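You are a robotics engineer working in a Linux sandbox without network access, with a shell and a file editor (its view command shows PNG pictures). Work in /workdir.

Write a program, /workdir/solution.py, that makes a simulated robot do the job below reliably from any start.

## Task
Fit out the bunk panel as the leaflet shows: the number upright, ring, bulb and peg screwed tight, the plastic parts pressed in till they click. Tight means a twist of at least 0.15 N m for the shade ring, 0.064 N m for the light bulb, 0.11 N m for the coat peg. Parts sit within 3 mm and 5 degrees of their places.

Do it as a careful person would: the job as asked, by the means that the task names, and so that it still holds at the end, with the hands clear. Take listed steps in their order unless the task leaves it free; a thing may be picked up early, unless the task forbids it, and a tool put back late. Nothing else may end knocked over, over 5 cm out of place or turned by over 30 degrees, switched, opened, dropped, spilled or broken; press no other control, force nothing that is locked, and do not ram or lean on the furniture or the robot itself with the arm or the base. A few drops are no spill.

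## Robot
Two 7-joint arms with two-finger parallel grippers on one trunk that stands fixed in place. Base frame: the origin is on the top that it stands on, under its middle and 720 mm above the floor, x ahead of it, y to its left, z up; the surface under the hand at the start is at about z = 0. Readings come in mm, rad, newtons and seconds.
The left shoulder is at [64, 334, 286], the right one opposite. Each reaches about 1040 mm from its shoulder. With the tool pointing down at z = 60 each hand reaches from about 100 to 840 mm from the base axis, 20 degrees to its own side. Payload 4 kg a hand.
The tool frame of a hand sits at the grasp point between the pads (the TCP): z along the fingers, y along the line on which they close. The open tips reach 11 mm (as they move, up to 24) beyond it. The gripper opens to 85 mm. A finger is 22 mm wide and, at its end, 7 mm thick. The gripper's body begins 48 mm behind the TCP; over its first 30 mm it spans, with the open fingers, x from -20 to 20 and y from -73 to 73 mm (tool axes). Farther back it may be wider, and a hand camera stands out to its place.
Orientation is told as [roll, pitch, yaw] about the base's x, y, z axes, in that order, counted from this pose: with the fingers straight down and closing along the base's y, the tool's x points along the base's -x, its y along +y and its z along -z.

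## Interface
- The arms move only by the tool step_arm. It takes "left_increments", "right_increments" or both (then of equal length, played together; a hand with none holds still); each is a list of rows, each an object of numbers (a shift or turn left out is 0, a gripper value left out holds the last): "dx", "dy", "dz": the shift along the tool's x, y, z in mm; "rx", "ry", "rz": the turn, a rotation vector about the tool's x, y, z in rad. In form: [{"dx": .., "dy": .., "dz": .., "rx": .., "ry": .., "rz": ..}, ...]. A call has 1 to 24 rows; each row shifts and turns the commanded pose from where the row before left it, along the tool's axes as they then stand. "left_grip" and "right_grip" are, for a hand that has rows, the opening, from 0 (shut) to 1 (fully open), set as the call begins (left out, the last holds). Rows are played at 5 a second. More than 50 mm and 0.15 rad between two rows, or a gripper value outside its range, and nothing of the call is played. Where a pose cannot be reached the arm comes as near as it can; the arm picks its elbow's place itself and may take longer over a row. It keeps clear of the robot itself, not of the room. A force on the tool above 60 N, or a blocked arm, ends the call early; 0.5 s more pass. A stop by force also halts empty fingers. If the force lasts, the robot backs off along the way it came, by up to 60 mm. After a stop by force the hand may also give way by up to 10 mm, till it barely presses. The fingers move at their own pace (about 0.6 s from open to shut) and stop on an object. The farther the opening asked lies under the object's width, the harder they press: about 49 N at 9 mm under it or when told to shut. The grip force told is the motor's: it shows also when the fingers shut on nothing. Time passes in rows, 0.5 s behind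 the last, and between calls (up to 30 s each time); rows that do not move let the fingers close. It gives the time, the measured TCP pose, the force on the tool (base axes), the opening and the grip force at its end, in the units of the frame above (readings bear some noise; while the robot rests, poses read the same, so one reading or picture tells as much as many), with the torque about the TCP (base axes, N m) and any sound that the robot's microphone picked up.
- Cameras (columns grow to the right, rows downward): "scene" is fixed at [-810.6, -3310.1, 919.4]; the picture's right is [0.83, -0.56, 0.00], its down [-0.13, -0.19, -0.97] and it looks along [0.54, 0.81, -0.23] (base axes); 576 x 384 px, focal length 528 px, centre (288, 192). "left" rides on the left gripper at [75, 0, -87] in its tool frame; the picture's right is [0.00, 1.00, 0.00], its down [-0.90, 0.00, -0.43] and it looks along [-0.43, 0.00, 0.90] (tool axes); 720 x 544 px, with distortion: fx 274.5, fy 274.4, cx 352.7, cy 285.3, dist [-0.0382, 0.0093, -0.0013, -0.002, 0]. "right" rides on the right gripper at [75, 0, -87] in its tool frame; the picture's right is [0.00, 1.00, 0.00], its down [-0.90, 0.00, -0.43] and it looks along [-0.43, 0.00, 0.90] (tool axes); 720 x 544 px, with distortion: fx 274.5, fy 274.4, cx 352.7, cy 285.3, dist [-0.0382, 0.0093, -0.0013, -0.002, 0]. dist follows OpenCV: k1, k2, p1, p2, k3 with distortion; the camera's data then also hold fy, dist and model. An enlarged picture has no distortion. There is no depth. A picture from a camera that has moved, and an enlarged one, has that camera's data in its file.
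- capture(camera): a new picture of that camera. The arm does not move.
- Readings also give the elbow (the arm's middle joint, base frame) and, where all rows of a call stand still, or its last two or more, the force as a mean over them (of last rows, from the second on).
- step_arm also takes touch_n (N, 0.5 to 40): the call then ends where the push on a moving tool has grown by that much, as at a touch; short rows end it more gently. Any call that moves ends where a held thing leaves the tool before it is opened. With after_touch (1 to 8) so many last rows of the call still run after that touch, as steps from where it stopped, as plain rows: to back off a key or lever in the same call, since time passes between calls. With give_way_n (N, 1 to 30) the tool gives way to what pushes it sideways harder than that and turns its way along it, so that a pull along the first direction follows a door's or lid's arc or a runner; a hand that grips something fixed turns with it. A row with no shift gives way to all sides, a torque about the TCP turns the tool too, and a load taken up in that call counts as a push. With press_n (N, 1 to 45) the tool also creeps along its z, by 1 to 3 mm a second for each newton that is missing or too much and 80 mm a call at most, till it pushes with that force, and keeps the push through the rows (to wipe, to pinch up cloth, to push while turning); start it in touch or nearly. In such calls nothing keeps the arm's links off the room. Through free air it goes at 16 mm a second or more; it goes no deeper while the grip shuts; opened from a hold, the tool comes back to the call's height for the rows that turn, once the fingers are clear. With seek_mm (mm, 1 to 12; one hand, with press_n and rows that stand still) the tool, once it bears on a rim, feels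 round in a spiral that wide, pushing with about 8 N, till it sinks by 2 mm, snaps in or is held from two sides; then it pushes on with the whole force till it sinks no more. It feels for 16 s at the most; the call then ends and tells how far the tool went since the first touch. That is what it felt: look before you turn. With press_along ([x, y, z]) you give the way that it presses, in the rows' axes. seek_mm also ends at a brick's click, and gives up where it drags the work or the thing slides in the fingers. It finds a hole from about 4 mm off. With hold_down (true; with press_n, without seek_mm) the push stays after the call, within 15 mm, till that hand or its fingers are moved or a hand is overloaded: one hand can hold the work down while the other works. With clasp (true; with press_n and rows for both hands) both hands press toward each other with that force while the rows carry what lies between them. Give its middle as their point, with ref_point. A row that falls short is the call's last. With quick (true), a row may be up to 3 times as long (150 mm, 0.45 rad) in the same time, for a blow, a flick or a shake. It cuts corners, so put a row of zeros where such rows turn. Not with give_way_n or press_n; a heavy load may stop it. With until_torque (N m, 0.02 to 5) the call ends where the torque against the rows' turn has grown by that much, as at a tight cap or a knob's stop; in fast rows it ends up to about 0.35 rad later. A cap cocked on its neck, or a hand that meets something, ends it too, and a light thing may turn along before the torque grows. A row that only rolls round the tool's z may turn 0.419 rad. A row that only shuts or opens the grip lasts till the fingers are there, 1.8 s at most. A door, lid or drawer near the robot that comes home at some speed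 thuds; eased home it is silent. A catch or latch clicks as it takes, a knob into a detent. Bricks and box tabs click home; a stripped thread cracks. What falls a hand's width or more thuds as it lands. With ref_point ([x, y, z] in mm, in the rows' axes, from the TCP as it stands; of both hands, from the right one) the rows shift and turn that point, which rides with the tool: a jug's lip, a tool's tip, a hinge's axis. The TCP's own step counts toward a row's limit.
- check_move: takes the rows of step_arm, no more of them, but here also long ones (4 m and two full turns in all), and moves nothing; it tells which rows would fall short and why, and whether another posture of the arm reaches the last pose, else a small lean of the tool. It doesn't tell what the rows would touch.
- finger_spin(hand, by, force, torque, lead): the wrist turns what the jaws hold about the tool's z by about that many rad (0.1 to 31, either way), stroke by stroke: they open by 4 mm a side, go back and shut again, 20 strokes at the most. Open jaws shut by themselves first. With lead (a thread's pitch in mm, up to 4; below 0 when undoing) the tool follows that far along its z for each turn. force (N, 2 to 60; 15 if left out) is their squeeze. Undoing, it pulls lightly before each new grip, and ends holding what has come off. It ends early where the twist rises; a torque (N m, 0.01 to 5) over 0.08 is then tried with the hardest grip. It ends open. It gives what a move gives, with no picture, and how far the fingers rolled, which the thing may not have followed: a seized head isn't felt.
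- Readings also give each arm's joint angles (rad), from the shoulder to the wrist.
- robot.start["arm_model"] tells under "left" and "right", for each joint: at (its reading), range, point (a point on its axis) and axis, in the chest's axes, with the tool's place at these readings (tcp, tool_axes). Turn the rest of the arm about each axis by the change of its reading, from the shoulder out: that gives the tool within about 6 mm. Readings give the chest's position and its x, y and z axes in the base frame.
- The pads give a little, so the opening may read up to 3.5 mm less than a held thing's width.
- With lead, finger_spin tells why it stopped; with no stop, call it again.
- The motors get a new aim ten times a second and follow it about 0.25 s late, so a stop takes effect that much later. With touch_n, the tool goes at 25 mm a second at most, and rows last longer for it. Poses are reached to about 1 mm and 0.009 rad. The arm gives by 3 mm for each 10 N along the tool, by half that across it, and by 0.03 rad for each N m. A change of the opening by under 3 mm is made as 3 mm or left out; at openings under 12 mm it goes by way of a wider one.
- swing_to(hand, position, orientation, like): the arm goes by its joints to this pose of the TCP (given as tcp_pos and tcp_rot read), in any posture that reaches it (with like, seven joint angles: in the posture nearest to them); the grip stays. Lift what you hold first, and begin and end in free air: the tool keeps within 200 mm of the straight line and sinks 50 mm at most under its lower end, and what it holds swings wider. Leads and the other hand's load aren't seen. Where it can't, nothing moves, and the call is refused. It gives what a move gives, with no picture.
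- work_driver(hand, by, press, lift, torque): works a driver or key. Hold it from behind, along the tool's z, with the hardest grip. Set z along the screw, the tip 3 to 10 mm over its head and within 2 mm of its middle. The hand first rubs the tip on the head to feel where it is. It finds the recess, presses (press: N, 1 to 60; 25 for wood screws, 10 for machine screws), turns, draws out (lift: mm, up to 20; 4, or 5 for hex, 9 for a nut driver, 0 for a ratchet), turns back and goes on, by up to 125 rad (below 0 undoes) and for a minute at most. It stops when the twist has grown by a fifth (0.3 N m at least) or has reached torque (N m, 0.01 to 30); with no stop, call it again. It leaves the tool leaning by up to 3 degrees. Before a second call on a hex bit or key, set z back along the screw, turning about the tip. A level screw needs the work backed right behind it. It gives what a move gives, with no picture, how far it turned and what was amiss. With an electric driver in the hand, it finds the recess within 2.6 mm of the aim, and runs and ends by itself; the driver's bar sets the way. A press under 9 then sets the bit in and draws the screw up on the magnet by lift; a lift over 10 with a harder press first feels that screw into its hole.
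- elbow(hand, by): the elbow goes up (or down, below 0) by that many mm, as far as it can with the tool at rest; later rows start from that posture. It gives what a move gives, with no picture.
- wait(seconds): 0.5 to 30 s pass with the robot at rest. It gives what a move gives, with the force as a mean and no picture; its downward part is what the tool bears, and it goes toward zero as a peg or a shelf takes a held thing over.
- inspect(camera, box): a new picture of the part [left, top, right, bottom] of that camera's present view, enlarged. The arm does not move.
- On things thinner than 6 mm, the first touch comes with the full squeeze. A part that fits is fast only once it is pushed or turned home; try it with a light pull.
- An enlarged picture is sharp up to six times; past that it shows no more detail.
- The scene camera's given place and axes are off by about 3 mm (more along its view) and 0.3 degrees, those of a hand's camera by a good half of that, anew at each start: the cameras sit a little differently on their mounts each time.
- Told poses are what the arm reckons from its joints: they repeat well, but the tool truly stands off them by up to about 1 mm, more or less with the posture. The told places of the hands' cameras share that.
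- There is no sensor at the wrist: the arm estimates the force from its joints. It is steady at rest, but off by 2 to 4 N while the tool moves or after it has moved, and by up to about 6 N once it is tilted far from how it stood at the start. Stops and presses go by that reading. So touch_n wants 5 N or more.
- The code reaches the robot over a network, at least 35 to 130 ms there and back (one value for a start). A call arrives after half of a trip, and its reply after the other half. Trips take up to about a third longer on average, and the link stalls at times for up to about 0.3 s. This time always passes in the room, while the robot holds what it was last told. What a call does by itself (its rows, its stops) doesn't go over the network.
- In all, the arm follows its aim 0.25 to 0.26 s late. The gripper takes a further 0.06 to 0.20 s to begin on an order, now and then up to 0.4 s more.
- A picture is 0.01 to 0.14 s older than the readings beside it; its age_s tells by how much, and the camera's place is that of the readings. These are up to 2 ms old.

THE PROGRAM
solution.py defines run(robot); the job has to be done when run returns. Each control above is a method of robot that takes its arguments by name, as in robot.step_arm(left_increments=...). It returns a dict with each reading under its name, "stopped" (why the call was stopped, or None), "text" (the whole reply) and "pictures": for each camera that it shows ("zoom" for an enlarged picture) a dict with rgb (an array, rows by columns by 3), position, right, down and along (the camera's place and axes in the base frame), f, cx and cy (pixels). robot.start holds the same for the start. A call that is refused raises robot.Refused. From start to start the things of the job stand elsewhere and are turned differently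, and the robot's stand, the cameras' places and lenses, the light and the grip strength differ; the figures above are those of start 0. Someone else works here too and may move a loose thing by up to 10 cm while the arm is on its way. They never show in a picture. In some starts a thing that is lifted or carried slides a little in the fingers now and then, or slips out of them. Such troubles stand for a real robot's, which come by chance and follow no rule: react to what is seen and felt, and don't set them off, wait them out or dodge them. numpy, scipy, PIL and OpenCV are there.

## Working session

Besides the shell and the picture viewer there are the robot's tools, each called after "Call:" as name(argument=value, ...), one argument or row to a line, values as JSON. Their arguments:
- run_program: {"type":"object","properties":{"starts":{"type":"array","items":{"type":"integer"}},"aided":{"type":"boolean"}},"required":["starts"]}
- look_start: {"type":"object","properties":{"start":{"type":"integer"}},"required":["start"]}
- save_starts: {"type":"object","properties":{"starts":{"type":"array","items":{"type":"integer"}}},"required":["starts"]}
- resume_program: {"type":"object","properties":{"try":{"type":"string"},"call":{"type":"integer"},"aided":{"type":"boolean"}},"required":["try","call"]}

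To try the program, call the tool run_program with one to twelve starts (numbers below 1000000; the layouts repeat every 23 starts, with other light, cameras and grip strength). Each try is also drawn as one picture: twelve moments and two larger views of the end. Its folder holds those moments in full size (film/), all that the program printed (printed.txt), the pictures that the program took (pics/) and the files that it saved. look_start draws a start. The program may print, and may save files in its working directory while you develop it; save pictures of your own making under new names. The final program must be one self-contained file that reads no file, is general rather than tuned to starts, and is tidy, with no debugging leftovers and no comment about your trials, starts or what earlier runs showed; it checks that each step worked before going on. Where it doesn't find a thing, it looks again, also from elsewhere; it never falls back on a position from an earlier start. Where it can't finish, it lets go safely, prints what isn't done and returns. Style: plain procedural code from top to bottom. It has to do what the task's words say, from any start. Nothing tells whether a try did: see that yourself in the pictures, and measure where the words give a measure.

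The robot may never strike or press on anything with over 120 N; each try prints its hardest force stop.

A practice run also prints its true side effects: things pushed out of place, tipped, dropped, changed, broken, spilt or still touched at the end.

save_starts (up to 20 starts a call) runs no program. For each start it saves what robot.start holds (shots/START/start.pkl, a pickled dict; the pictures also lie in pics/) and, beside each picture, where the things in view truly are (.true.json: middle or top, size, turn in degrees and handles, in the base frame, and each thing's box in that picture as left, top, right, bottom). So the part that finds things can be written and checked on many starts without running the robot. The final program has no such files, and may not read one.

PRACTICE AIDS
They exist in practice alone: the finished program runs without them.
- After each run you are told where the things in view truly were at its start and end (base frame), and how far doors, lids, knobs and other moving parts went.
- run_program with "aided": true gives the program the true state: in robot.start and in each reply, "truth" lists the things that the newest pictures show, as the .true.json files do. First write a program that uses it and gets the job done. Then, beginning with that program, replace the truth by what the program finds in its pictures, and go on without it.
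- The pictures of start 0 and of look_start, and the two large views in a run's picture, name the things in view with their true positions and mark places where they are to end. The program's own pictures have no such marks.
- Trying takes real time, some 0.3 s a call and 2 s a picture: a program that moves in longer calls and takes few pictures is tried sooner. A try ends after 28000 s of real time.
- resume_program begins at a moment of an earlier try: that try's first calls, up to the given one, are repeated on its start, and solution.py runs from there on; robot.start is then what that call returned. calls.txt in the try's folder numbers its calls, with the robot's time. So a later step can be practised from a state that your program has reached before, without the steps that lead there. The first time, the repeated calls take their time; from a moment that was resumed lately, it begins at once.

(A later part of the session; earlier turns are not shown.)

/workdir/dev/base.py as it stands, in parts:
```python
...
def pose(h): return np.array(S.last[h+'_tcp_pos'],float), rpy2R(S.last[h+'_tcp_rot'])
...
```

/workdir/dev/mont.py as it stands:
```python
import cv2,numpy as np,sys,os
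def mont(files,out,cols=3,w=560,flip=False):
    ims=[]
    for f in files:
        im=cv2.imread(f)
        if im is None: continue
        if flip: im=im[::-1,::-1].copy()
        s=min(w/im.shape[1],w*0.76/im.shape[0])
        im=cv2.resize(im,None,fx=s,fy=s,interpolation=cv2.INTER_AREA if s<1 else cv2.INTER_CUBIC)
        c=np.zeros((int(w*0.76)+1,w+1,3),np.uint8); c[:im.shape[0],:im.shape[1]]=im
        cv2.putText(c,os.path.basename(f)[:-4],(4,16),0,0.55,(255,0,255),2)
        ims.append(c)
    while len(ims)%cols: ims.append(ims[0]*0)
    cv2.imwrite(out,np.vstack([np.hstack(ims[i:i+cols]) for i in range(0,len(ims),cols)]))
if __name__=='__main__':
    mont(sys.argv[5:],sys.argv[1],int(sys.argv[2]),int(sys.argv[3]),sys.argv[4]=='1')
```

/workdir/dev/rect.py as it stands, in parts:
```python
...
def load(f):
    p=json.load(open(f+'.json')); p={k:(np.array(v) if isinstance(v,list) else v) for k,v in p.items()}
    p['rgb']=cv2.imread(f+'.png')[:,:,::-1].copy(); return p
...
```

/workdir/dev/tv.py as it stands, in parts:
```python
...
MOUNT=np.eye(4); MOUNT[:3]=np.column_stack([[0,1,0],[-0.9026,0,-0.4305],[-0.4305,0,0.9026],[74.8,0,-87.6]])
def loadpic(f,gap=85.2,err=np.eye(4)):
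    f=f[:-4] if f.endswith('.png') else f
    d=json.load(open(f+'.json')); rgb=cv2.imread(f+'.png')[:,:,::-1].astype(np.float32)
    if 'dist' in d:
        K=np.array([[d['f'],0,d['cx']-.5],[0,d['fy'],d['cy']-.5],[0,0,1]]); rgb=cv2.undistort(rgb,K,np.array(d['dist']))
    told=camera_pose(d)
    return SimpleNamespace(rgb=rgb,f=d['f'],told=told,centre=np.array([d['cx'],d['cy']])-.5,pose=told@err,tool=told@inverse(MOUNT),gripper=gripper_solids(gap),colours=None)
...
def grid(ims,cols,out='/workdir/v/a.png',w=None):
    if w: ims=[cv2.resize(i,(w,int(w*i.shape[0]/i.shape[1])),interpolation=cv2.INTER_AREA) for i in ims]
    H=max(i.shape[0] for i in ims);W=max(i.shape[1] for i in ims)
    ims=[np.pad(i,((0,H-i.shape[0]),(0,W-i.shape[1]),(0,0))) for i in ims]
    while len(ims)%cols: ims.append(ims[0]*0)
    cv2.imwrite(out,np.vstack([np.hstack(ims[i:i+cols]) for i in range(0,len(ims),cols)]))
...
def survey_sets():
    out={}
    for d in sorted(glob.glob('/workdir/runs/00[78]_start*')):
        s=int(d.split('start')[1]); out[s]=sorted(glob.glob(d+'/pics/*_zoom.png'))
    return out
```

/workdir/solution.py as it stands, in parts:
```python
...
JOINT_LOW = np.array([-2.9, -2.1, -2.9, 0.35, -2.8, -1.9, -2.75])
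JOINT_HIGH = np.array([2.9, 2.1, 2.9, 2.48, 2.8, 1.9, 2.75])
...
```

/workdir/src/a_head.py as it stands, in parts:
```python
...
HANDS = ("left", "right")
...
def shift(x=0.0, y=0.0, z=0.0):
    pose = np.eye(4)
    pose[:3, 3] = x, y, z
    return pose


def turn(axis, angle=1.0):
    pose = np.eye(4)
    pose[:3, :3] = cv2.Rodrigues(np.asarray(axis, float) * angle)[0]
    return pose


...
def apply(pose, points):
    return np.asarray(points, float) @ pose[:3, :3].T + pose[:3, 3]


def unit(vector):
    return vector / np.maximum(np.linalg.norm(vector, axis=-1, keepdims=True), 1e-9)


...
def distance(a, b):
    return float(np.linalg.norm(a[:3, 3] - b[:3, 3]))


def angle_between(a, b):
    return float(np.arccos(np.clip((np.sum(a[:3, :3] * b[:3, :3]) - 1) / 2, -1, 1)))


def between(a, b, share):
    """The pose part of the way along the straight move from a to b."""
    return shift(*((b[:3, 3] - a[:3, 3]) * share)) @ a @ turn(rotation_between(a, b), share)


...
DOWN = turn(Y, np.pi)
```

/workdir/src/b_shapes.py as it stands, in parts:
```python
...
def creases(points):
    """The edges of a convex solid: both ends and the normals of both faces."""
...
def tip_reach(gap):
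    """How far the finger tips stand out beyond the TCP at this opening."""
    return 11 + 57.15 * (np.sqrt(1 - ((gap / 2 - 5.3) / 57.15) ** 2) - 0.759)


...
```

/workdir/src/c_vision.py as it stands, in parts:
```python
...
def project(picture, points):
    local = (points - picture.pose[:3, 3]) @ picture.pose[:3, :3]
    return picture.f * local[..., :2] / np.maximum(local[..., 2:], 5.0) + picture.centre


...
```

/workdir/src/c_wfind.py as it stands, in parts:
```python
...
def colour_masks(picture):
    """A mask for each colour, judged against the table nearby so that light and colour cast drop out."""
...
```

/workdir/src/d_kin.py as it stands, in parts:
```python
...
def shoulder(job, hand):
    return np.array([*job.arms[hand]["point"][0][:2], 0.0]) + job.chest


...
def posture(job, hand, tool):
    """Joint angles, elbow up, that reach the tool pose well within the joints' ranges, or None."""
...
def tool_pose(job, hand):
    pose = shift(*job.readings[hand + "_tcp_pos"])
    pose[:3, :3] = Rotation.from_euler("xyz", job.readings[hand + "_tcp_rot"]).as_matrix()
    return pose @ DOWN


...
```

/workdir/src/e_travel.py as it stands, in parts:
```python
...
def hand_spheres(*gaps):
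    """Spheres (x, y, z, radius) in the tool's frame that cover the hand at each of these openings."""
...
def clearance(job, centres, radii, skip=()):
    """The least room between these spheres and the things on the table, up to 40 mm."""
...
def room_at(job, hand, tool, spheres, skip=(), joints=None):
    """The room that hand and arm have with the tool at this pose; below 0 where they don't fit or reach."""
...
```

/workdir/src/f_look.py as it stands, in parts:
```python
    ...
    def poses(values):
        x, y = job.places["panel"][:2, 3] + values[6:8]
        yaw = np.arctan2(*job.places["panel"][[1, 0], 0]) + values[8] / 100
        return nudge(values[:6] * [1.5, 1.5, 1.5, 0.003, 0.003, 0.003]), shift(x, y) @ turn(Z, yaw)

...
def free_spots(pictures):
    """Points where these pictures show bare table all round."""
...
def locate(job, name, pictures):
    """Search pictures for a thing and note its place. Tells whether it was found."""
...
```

```bash
cd /workdir; cat > src/g_plan.py <<'E'


# ---------------------------------------------------------------- choosing grips

def gripping(point, depth, tips, width, turns=ROUND, other_sides=()):
    """How a part is held.

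    The pads bear round `point`, with their tips up to `depth` past it. For fitting, the hand comes
    from above with the tips at the height `tips`. The part is `width` wide in `turns` headings.
    """
    sides = [(2 * np.pi * i / turns, width) for i in range(turns)]
    return SimpleNamespace(point=point, depth=depth, tips=tips, sides=sides, other_sides=list(other_sides))


GRIPPING = {
    "holder": gripping((0, 0, 36), 10, 26, 26),
    "shade": gripping((0, 0, 12.5), 9, 4, 58.4),
    "ring": gripping((0, 0, 13), 9, 13.5, 36.6),
    "bulb": gripping((0, 0, 53.5), 20, 33, 45),
    "frame": gripping((0, 0, 15.5), 7, 11.5, 54, 2),
    **{name: gripping((0, 0, 15), 8, 19, 32, 2, [(np.pi / 2, 24), (-np.pi / 2, 24)]) for name in MODULES},
    "cover": gripping((0, 0, 7), 4, 4, 58, 2),
    "peg": gripping((0, 0, 32), 9, 23, 30),
    "tile": gripping((0, 0, 17.5), 7, 14.5, 36, 4),
    **{name: gripping((0, 2, 55), 10, 46, 9, 2) for name in BRACKETS},
    "ledge": gripping((0, 0, 55), 10, 46, 9, 2),
}
for bracket in BRACKETS:
    GRIPPING[bracket].sides = [(np.pi / 2, 9), (-np.pi / 2, 9)]


def seating(at, z, entry, turns):
    """Where a part sits on the panel, how far above that it first meets its seat, and its ways round."""
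    return SimpleNamespace(poses=[shift(*at, z) @ turn(Z, 2 * np.pi * i / turns) for i in range(turns)], entry=entry)


SEATS = {
    "holder": seating(LAMP_AT, 12, 14, 4),
    "shade": seating(LAMP_AT, 34, 26, ROUND),
    "ring": seating(LAMP_AT, 36.5, 23.5, ROUND),
    "bulb": seating(LAMP_AT, 42, 18, ROUND),
    "frame": seating(FRAME_AT, 12, 14, 2),
    **{name: seating((FRAME_AT[0] + i * BAY_PITCH, FRAME_AT[1]), 14, 15, 2) for i, name in enumerate(MODULES, -1)},
    "cover": seating(FRAME_AT, 26, 18, 2),
    "peg": seating(STUD_AT, 26, 10, ROUND),
    "tile": seating(TILE_AT, 14, 12, 1),
    **{name: seating((side * SLOT_X, SLOT_Y), 11, 15, 1) for side, name in zip((-1, 1), BRACKETS)},
    "ledge": seating((0, SLOT_Y + 18), 26, 56, 2),
}
STEEPEST = np.radians(61)
APPROACH = 65.0


def tilt(pose):
    return np.arccos(np.clip(pose[2, 2], -1, 1))


def lean_of(tool):
    return np.pi - tilt(tool)


def grip_pose(point, heading, lean, depth, width):
    return shift(*point) @ turn(Z, heading) @ turn(Y, lean) @ DOWN @ shift(z=depth - tip_reach(width))


def is_level(tool):
    """Whether the fingers close along the table and come from above."""
    return abs(tool[2, 1]) < 0.13 and lean_of(tool) < STEEPEST


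def awkwardness(job, hand, tool, gaps, skip):
    """How tight a squeeze it is to bring the tool here along its z; infinite where it can't be done."""
    spheres, back = hand_spheres(*gaps), tool @ shift(z=-APPROACH)
    room = room_at(job, hand, tool, spheres, skip)
    if room < 1.5 or room_at(job, hand, between(tool, back, 0.4), spheres, skip) < 2:
        return np.inf
    if room_at(job, hand, back, spheres, skip) < 8:
        return np.inf
    joints, before = posture(job, hand, tool), posture(job, hand, back)
    if np.abs(joints - before).max() > 1.2:
        return np.inf
    strain = np.maximum(0, np.maximum(JOINT_LOW + 0.35 - joints, joints - JOINT_HIGH + 0.35)).sum()
    return 8 / (room + 1) + 2 * strain + 0.15 * abs(joints[6])


def taking(job, name, pose, hand, grip, width):
    """One way to take a part, with its cost."""
    tool = pose @ grip
    options = [(awkwardness(job, hand, tool, (round(width), round(width + spare)), [name]) + 6 / spare, width + spare)
               for spare in (18, 9)]
    cost, opening = min(options)
    here, there = tool_pose(job, hand), tool @ shift(z=-APPROACH)
    cost += min(1.5, distance(here, there) / 100 + 2 * angle_between(here, there))
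    return SimpleNamespace(hand=hand, grip=grip, width=width, opening=opening, cost=cost)


def plan_fitting(job, name, pose):
    """The best way to take an upright part from this pose straight to its seat, or None."""
    how, plans, seatings = GRIPPING[name], [], {}
    for hand in HANDS if tilt(pose) < 0.2 else ():
        for heading, width in how.sides:
            grip = grip_pose(how.point, heading, 0, how.point[2] - how.tips, width)
            plan = taking(job, name, pose, hand, grip, width)
            for seat in SEATS[name].poses if plan.cost < np.inf else ():
                tool = job.places["panel"] @ seat @ grip
                key = hand, *np.rint(tool[:2, 0] * 20)
                if key not in seatings:
                    seatings[key] = awkwardness(job, hand, tool, (round(width), round(width + 9)), [name])
                cost = plan.cost + seatings[key] + 0.1 * angle_between(tool, pose @ grip)
                plans.append(SimpleNamespace(**{**vars(plan), "cost": cost, "base": "panel", "seat": seat}))
    return min((plan for plan in plans if plan.cost < np.inf), key=lambda plan: plan.cost, default=None)


def staging_places(job, name, pose, rest):
    """Poses in which a part could be set down in this rest, as the name of a base and a pose on it."""
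    yaws = [turn(Z, yaw) for yaw in np.radians(np.arange(0, 360, 30))]
    if name == "bulb" and tilt(rest) < 0.1:
        return [("stand", yaw @ rest) for yaw in yaws if "stand" in job.places]
    goal, reach = (job.places["panel"] @ SEATS[name].poses[0])[:2, 3], SHAPES[name].radius + 25
    spots = [spot for spot in job.spots if clearance(job, np.array([[*spot, 15]]), np.array([reach]), [name]) > 0]
    spots.sort(key=lambda spot: np.linalg.norm(spot - pose[:2, 3]) + 0.7 * np.linalg.norm(spot - goal))
    return [(None, shift(*spot) @ yaw @ rest) for spot in spots[:40] for yaw in yaws]


def plan_staging(job, name, pose):
    """The best way to stand a part up, or at least to lay it where that can be done. None if there is none."""
    how, model, takings = GRIPPING[name], SHAPES[name], []
    for heading, width in how.sides + how.other_sides:
        for lean in np.radians(np.arange(-180, 180, 15)):
            grips = [grip_pose(how.point, heading, lean, how.depth * share, width) for share in (1, 0.7, 0.4, 0)]
            for rank, grip in enumerate(grips if is_level(pose @ grips[0]) else ()):
                takings += [(0.5 * rank + lean_of(pose @ grip) ** 2, hand, grip, width) for hand in HANDS]
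    known = {}
    for rest in sorted((rest for rest in model.rests if tilt(rest) < tilt(pose) + 0.3), key=tilt):
        twins = [turn(Z, 2 * np.pi * i / model.symmetry) for i in range(model.symmetry if tilt(rest) > 0.1 else 1)]
        options = [(cost + lean_of(rest @ twin @ grip) ** 2, i, twin) for i, (cost, _, grip, _) in enumerate(takings)
                   for twin in twins if is_level(rest @ twin @ grip)]
        places, best, onward = staging_places(job, name, pose, rest), None, {}
        for cost, i, twin in sorted(options, key=lambda option: option[0]):
            if best is not None and cost + 2.5 > best.cost:
                break
            if i not in known:
                known[i] = taking(job, name, pose, *takings[i][1:])
            plan = known[i]
            for k, (base, seat) in enumerate(places if plan.cost < np.inf else ()):
                goal = base_pose(job, base) @ seat @ twin
                total = cost + plan.cost + k / 60
                if best is not None and total + 0.3 > best.cost:
                    break
                total += awkwardness(job, plan.hand, goal @ plan.grip, (round(plan.width), round(plan.width + 18)), [name])
                if total < (np.inf if best is None else best.cost):
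                    if k not in onward:
                        onward[k] = is_progress(job, name, pose, goal)
                    if onward[k]:
                        best = SimpleNamespace(**{**vars(plan), "cost": total, "base": base, "seat": seat @ twin})
        if best is not None:
            return best
    return None


def base_pose(job, base):
    return np.eye(4) if base is None else job.places[base]


def is_progress(job, name, pose, goal):
    """Whether a part at `goal` is a step nearer to being fitted than at `pose`."""
    if tilt(goal) < 0.1:
        return plan_fitting(job, name, goal) is not None
    pointing = [goal[:3, 2] @ unit((goal[:3, 3] - shoulder(job, hand)) * [1, 1, 0]) for hand in HANDS]
    reach = [np.linalg.norm((goal[:3, 3] - shoulder(job, hand))[:2]) for hand in HANDS]
    return any(300 < r < 600 and abs(p) < 0.6 for p, r in zip(pointing, reach)) and angle_between(pose, goal) > 0.4
E
cat > dev/t_plan.py <<'E'
exec(open('/workdir/dev/tv.py').read())
sets=survey_sets()
def mkjob(s):
    st=pickle.load(open(f'/workdir/shots/{s%23}/start.pkl','rb'))
    job=SimpleNamespace(robot=None,readings=dict(st),arms=st['arm_model'],chest=np.array(st['chest position']),mount={h:MOUNT for h in HANDS},held=None,camera_error={h:np.eye(4) for h in HANDS})
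    return job
if __name__=='__main__':
  for s in map(int,sys.argv[1:]):
    job=mkjob(s); job.places=pickle.load(open(f'/tmp/found{s}.pkl','rb'))
    pics=[loadpic(f) for f in sets[s]]
    for p in pics: p.colours=colour_masks(p)
    job.spots=free_spots(pics)
    ok=[locate(job,k,pics) for k in IN_BLOCK]
    out=[]; t0=time.time()
    for k in SEATS:
        t1=time.time(); o=k[:6]+':'
        if k in MODULES and s%2: job.places[k]=job.places[k]@END_FOR_END
        if k=='shade': job.places[k]=shift(*job.places[k][:2,3])
        for it in range(4):
            pl=plan_fitting(job,k,job.places[k])
            if pl: o+=pl.hand[0].upper()+'%.0f'%pl.cost; break
            pl=plan_staging(job,k,job.places[k])
            if pl is None: o+='FAIL'; break
            g=base_pose(job,pl.base)@pl.seat
            o+='%s%.0f/%.0f%s>'%(pl.hand[0],np.degrees(lean_of(job.places[k]@pl.grip)),np.degrees(lean_of(g@pl.grip)),'' if tilt(g)<.1 else '!')
            job.places[k]=g
        job.places[k]=job.places['panel']@SEATS[k].poses[0]
        if time.time()-t1>3: o+='(%.0fs)'%(time.time()-t1)
        out.append(o)
    print(s,len(job.spots),all(ok),'%.0fs'%(time.time()-t0),' '.join(out),flush=True)
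E
export OMP_NUM_THREADS=1 OPENBLAS_NUM_THREADS=1; (python3 dev/t_plan.py 23 24 27 29 30 33 25 & python3 dev/t_plan.py 35 36 38 42 44 45 41; wait)
```

```text
23 54 True 6s holder:R3 shade:R3 ring:R4 bulb:l26/45>R3 frame:FAIL(4s) orange:r30/60>R4 blue m:r30/60>R4 black :r45/45>R5 cover:r15/15>R6 peg:l37/45>L3 tile:r15/15>R6 left b:R3 right :L3 ledge:L3
35 55 True 7s holder:L3 shade:r45/45>L3 ring:L4 bulb:r11/60>R3 frame:FAIL(3s) orange:r30/60>R5 blue m:r30/60>R4 black :l30/60>R4 cover:L5 peg:l37/45>L3 tile:R5 left b:R3 right :R3 ledge:R3
36 55 True 7s holder:R3 shade:r15/15>R4 ring:R4 bulb:R3 frame:FAIL orange:r30/60>R5 blue m:l15/15!>l30/60>L4 black :r45/45>R5 cover:R6 peg:r22/60>L3 tile:R5 left b:R3 right :r0/0>L3 ledge:L3
24 51 True 10s holder:R3 shade:R3 ring:L5 bulb:r26/45>R3 frame:FAIL(6s) orange:r30/60>R4 blue m:l45/45>R4 black :l30/60>R4 cover:l0/0>R5 peg:l37/45>L3 tile:R5 left b:L4 right :l15/15>L3 ledge:L4
38 51 True 8s holder:R4 shade:R3 ring:R4 bulb:r41/30>R3 frame:FAIL(6s) orange:l0/0!>r30/60>L4 blue m:r30/60>L4 black :r30/60>L4 cover:R5 peg:l22/60>L3 tile:R5 left b:R3 right :R3 ledge:R3
42 57 True 16s holder:R3 shade:l15/15>L4 ring:L4 bulb:l19/19!>l11/60>R3 frame:FAIL(8s) orange:l45/45>R4 blue m:r30/60>L4 black :l0/0!>r30/60>R4 cover:L6 peg:l23/23!>l8/8!>l52/30>L4 tile:L5 left b:l15/15>R3 right :l15/15>L3 ledge:L4
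27 56 True 37s holder:R4 shade:R3 ring:l30/30>R4(27s) bulb:l26/45>R3 frame:FAIL(5s) orange:l30/60>L4 blue m:l45/45>R4 black :r15/15!>l0/0!>r30/60>L4 cover:L5 peg:l37/45>L4 tile:R5 left b:L4 right :L4 ledge:L3
44 50 True 12s holder:R3 shade:R4 ring:L5 bulb:FAIL frame:FAIL(7s) orange:r15/15!>l30/60>L4 blue m:l30/60>L5 black :l15/15!>r30/60>L4 cover:L6 peg:l22/60>L3 tile:L5 left b:l15/15>R3(3s) right :l30/30>L3 ledge:l15/15>L3
29 50 True 7s holder:L3 shade:R3 ring:r15/15>R4 bulb:r11/60>R3 frame:FAIL orange:r30/60>R5 blue m:r60/30!>r30/60>R5 black :r30/60>R5 cover:r30/30>R6 peg:l22/60>L3 tile:L5 left b:R3 right :r0/0>L3 ledge:R3
30 56 True 9s holder:R3 shade:R3 ring:l15/15>L5 bulb:r11/60>L3 frame:FAIL orange:l30/60>R4 blue m:FAIL black :l15/15!>l30/60>L4 cover:L5 peg:l37/45>R3 tile:L5 left b:l15/15>R3 right :l15/15>L3 ledge:L4
45 77 True 26s holder:R3 shade:L4 ring:L5 bulb:R3 frame:FAIL(19s) orange:r30/60>R5 blue m:r60/30>L4 black :l30/60!>l15/15!>r30/60>L4 cover:l0/0>L5 peg:l23/23!>l52/30>L4 tile:R6 left b:l30/30>R3(4s) right :l15/15>L3 ledge:L4
33 48 True 12s holder:r45/45>R3 shade:R3 ring:R4 bulb:r26/45>R3 frame:FAIL(8s) orange:r30/60>R5 blue m:r30/60>R5 black :l30/60>R5 cover:R7 peg:l8/8!>r22/60>L3 tile:R6 left b:R3 right :r0/0>L3 ledge:L3
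41 40 True 11s holder:L3 shade:L3 ring:L5 bulb:r38/60>L3 frame:FAIL(8s) orange:l30/60>R4 blue m:r30/60>R4 black :r45/45>R4 cover:L5 peg:l37/45>R3 tile:L6 left b:l0/0>R3 right :L3 ledge:L4
25 56 True 38s holder:l15/15>R3 shade:R3 ring:l15/15>R4(29s) bulb:l11/60>R3 frame:FAIL orange:l45/45>L4 blue m:l30/60>L4 black :l45/45>L4 cover:L5 peg:l38/38!>r22/60>L3 tile:l30/30>R5 left b:l15/15>L3 right :l15/15>L3 ledge:L4
```

```bash
cd /workdir; cat > dev/t_map.py <<'E'
exec(open('/workdir/dev/tv.py').read())
def draw_map(places,s=0.55,extra=()):
    im=np.full((int(900*s),int(1600*s),3),235,np.uint8)
    def px(p): return np.column_stack([(800-p[:,1])*s,(780-p[:,0])*s])
    for k,(m,T) in {'fix':(FIXTURES,np.eye(4)),**{k:(SHAPES[k],T) for k,T in places.items()}}.items():
        for b in m.solids: cv2.polylines(im,[cv2.convexHull(px(apply(T,b.points)).astype(np.int32))],True,(0,0,0),1)
        c=px(T[None,:3,3])[0].astype(int); cv2.putText(im,k[:6],(c[0]+8,c[1]-8),0,.4,(0,0,200))
        if tilt(T)>.3: cv2.line(im,tuple(c.tolist()),tuple(px(apply(T,[[0,0,90]]))[0].astype(int).tolist()),(200,0,0))
    return im
if __name__=='__main__':
    grid([draw_map(pickle.load(open(f'/tmp/found{s}.pkl','rb'))) for s in sys.argv[1:]],2)
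E
python3 dev/t_map.py 44 30 45 42
```

```text
(no output)
```

View /workdir/v/a.png

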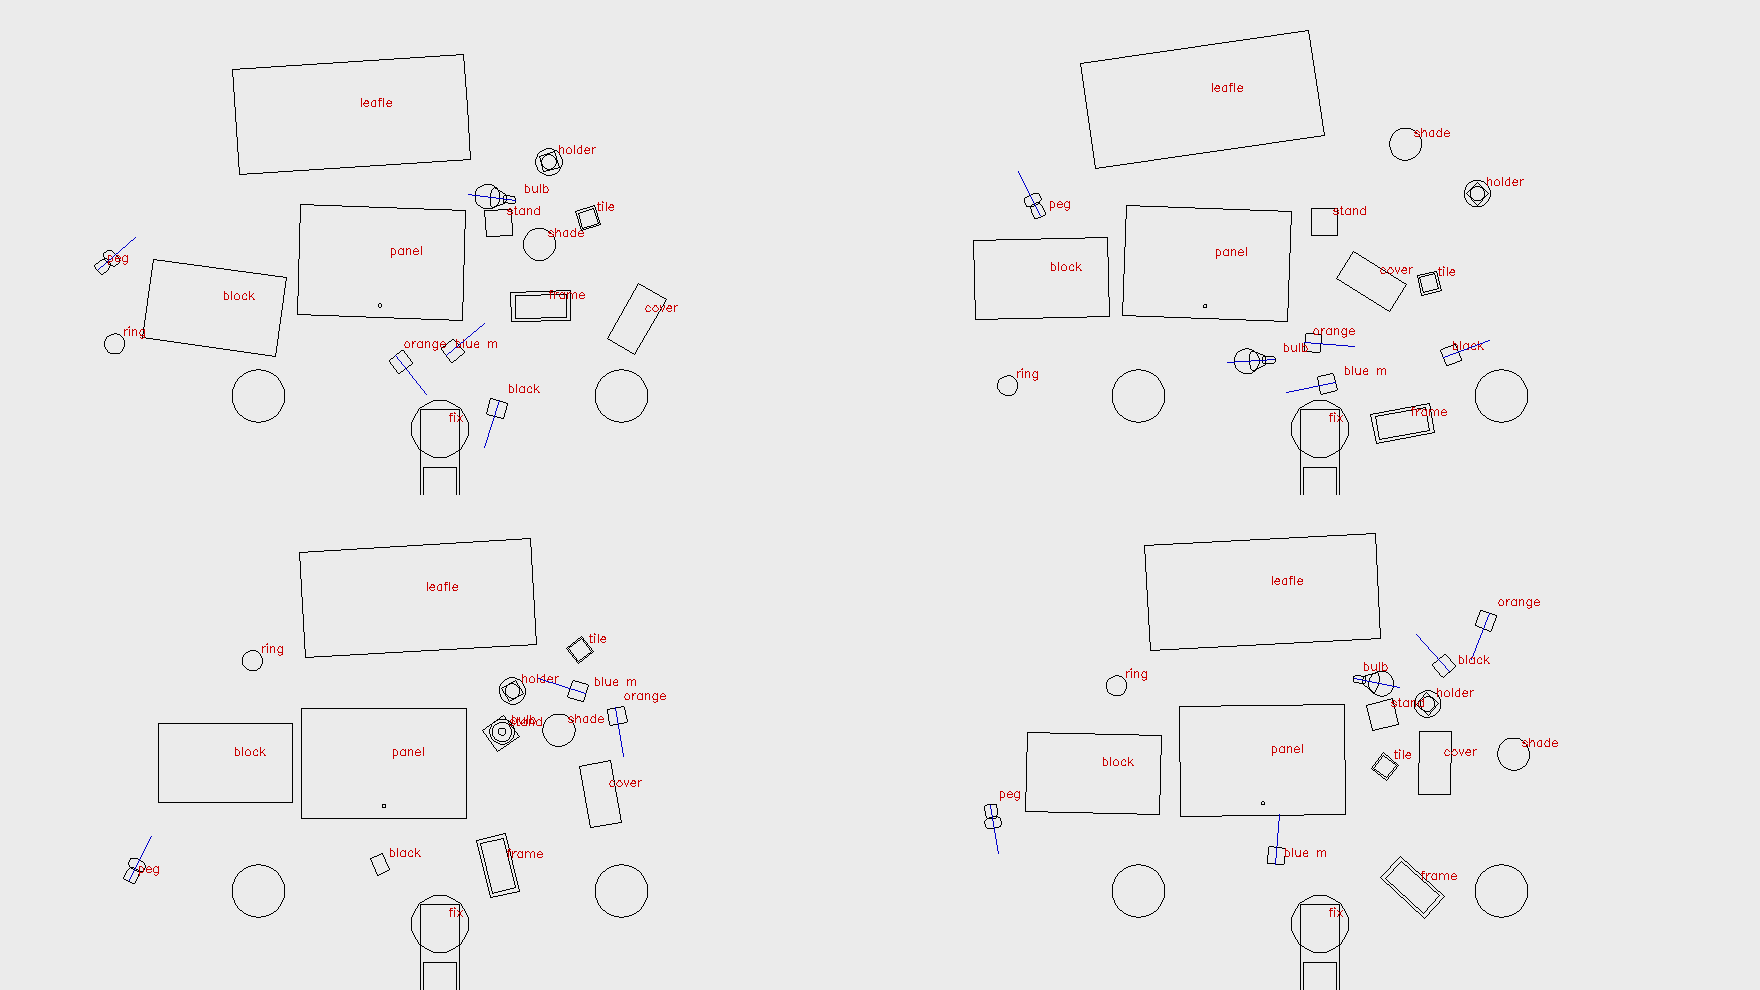

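```bash
cd /workdir; cat > dev/t_mast.py <<'E'
exec(open('/workdir/dev/tv.py').read())
sets=survey_sets(); ims=[]
def wire(p,s,solids):
    im=cv2.resize(p.rgb[:,:,::-1].astype(np.uint8),None,fx=s,fy=s,interpolation=cv2.INTER_CUBIC)
    im=(255*(im/255.)**0.65).astype(np.uint8)
    for b in solids:
        for a,c,_,_ in creases(b.points):
            if abs(a[2]-c[2])>1 and len(b.points)>20: continue
            q=np.linspace(a,c,12); q=q[(q-p.pose[:3,3])@p.pose[:3,2]>30]
            if len(q)>1: cv2.polylines(im,[(project(p,q)*s).astype(np.int32)],False,(0,255,0),1)
    return im
for s,i,x0 in((30,0,0),(30,3,440),(44,0,0),(44,3,440)):
    p=loadpic(sets[s][i]); ims.append(wire(p,3,FIXTURES.solids)[450:1050,x0*3:x0*3+840])
p=loadpic('/workdir/runs/004_start0/block_s'); ims.append(wire(p,1,FIXTURES.solids))
for s in (1,3,5,7,9,11):
    p=loadpic(f'/workdir/shots/{s}/pics/000_scene')if 0 else None
grid(ims,2)
E
python3 dev/t_mast.py
```

```text
(no output)
```

View /workdir/v/a.png

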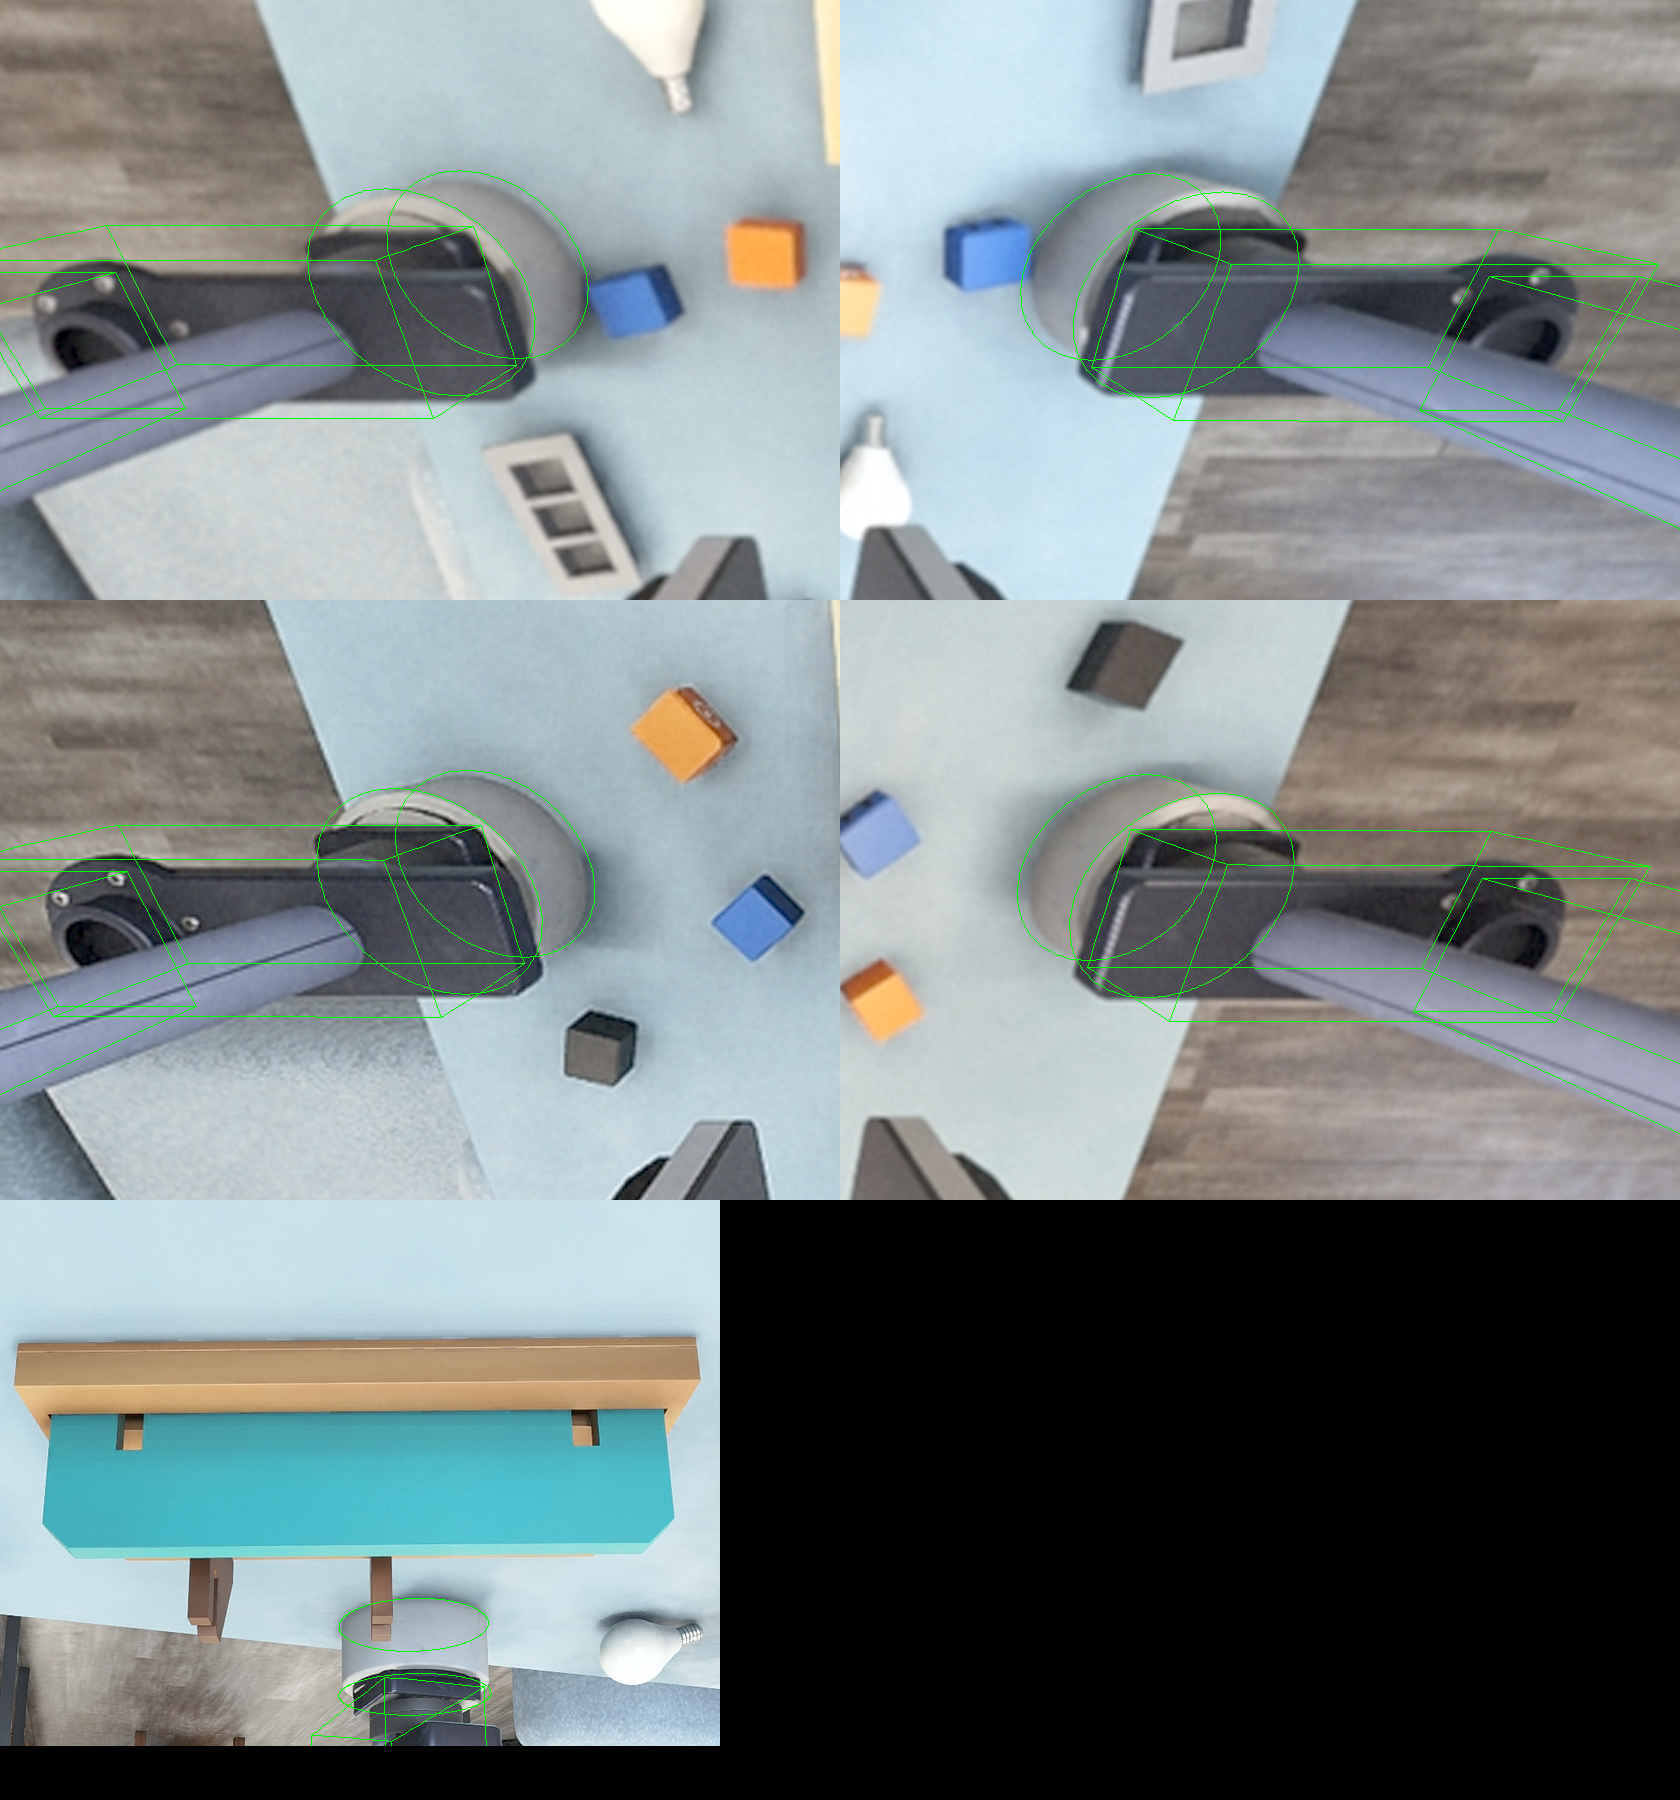

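```bash
cd /workdir; cat > dev/t_tri.py <<'E'
exec(open('/workdir/dev/tv.py').read())
sets=survey_sets(); L=loadpic(sets[44][0]); R=loadpic(sets[44][3])
def ray(p,u,v,x0): 
    px=np.array([u/3+x0,(v-600)/3+150]); d=unit(p.pose[:3,:3]@np.r_[(px-p.centre)/p.f,1]); return p.pose[:3,3],d
def tri(a,b):
    (o1,d1),(o2,d2)=ray(L,*a,0),ray(R,b[0]-840,b[1],440)
    t=np.linalg.lstsq(np.column_stack([d1,-d2]),o2-o1,rcond=None)[0]; return ((o1+t[0]*d1+o2+t[1]*d2)/2).round(),np.linalg.norm(o1+t[0]*d1-o2-t[1]*d2).round(1)
def y0(p,u,v,x0):
    o,d=ray(p,u,v,x0); return (o-d*o[1]/d[1]).round()
print('corner +y',tri((492,882),(1092,990)),'corner -y',tri((530,990),(1130,880)))
print('ring',tri((103,940),(1500,945)))
print('pole base',y0(L,335,942,0),y0(R,1280-840,942,440),'pole far',y0(L,0,1052,0),y0(R,840,1075,440))
print(L.pose[:3,3],R.pose[:3,3])
E
python3 dev/t_tri.py; python3 dev/mont.py v/a.png 2 800 0 runs/008_start44/film/$(ls runs/008_start44/film | head -1) runs/008_start44/film/$(ls runs/008_start44/film | sed -n 6p); ls runs/008_start44/film
```

```text
corner +y (array([ 69.,  23., 102.]), np.float64(1.7)) corner -y (array([ 69., -26., 101.]), np.float64(4.2))
ring (array([-97.,   0., 107.]), np.float64(1.8))
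pole base [  2.   0. 110.] [ -5.   0. 104.] pole far [-25.  -0. 204.] [-35.   0. 214.]
[299.8 119.7 417.9] [ 300.6 -120.6  418. ]
00_0s.png
01_7s.png
02_7s.png
03_17s.png
04_23s.png
05_23s.png
06_29s.png
07_29s.png
08_35s.png
09_41s.png
10_41s.png
11_41s.png
```

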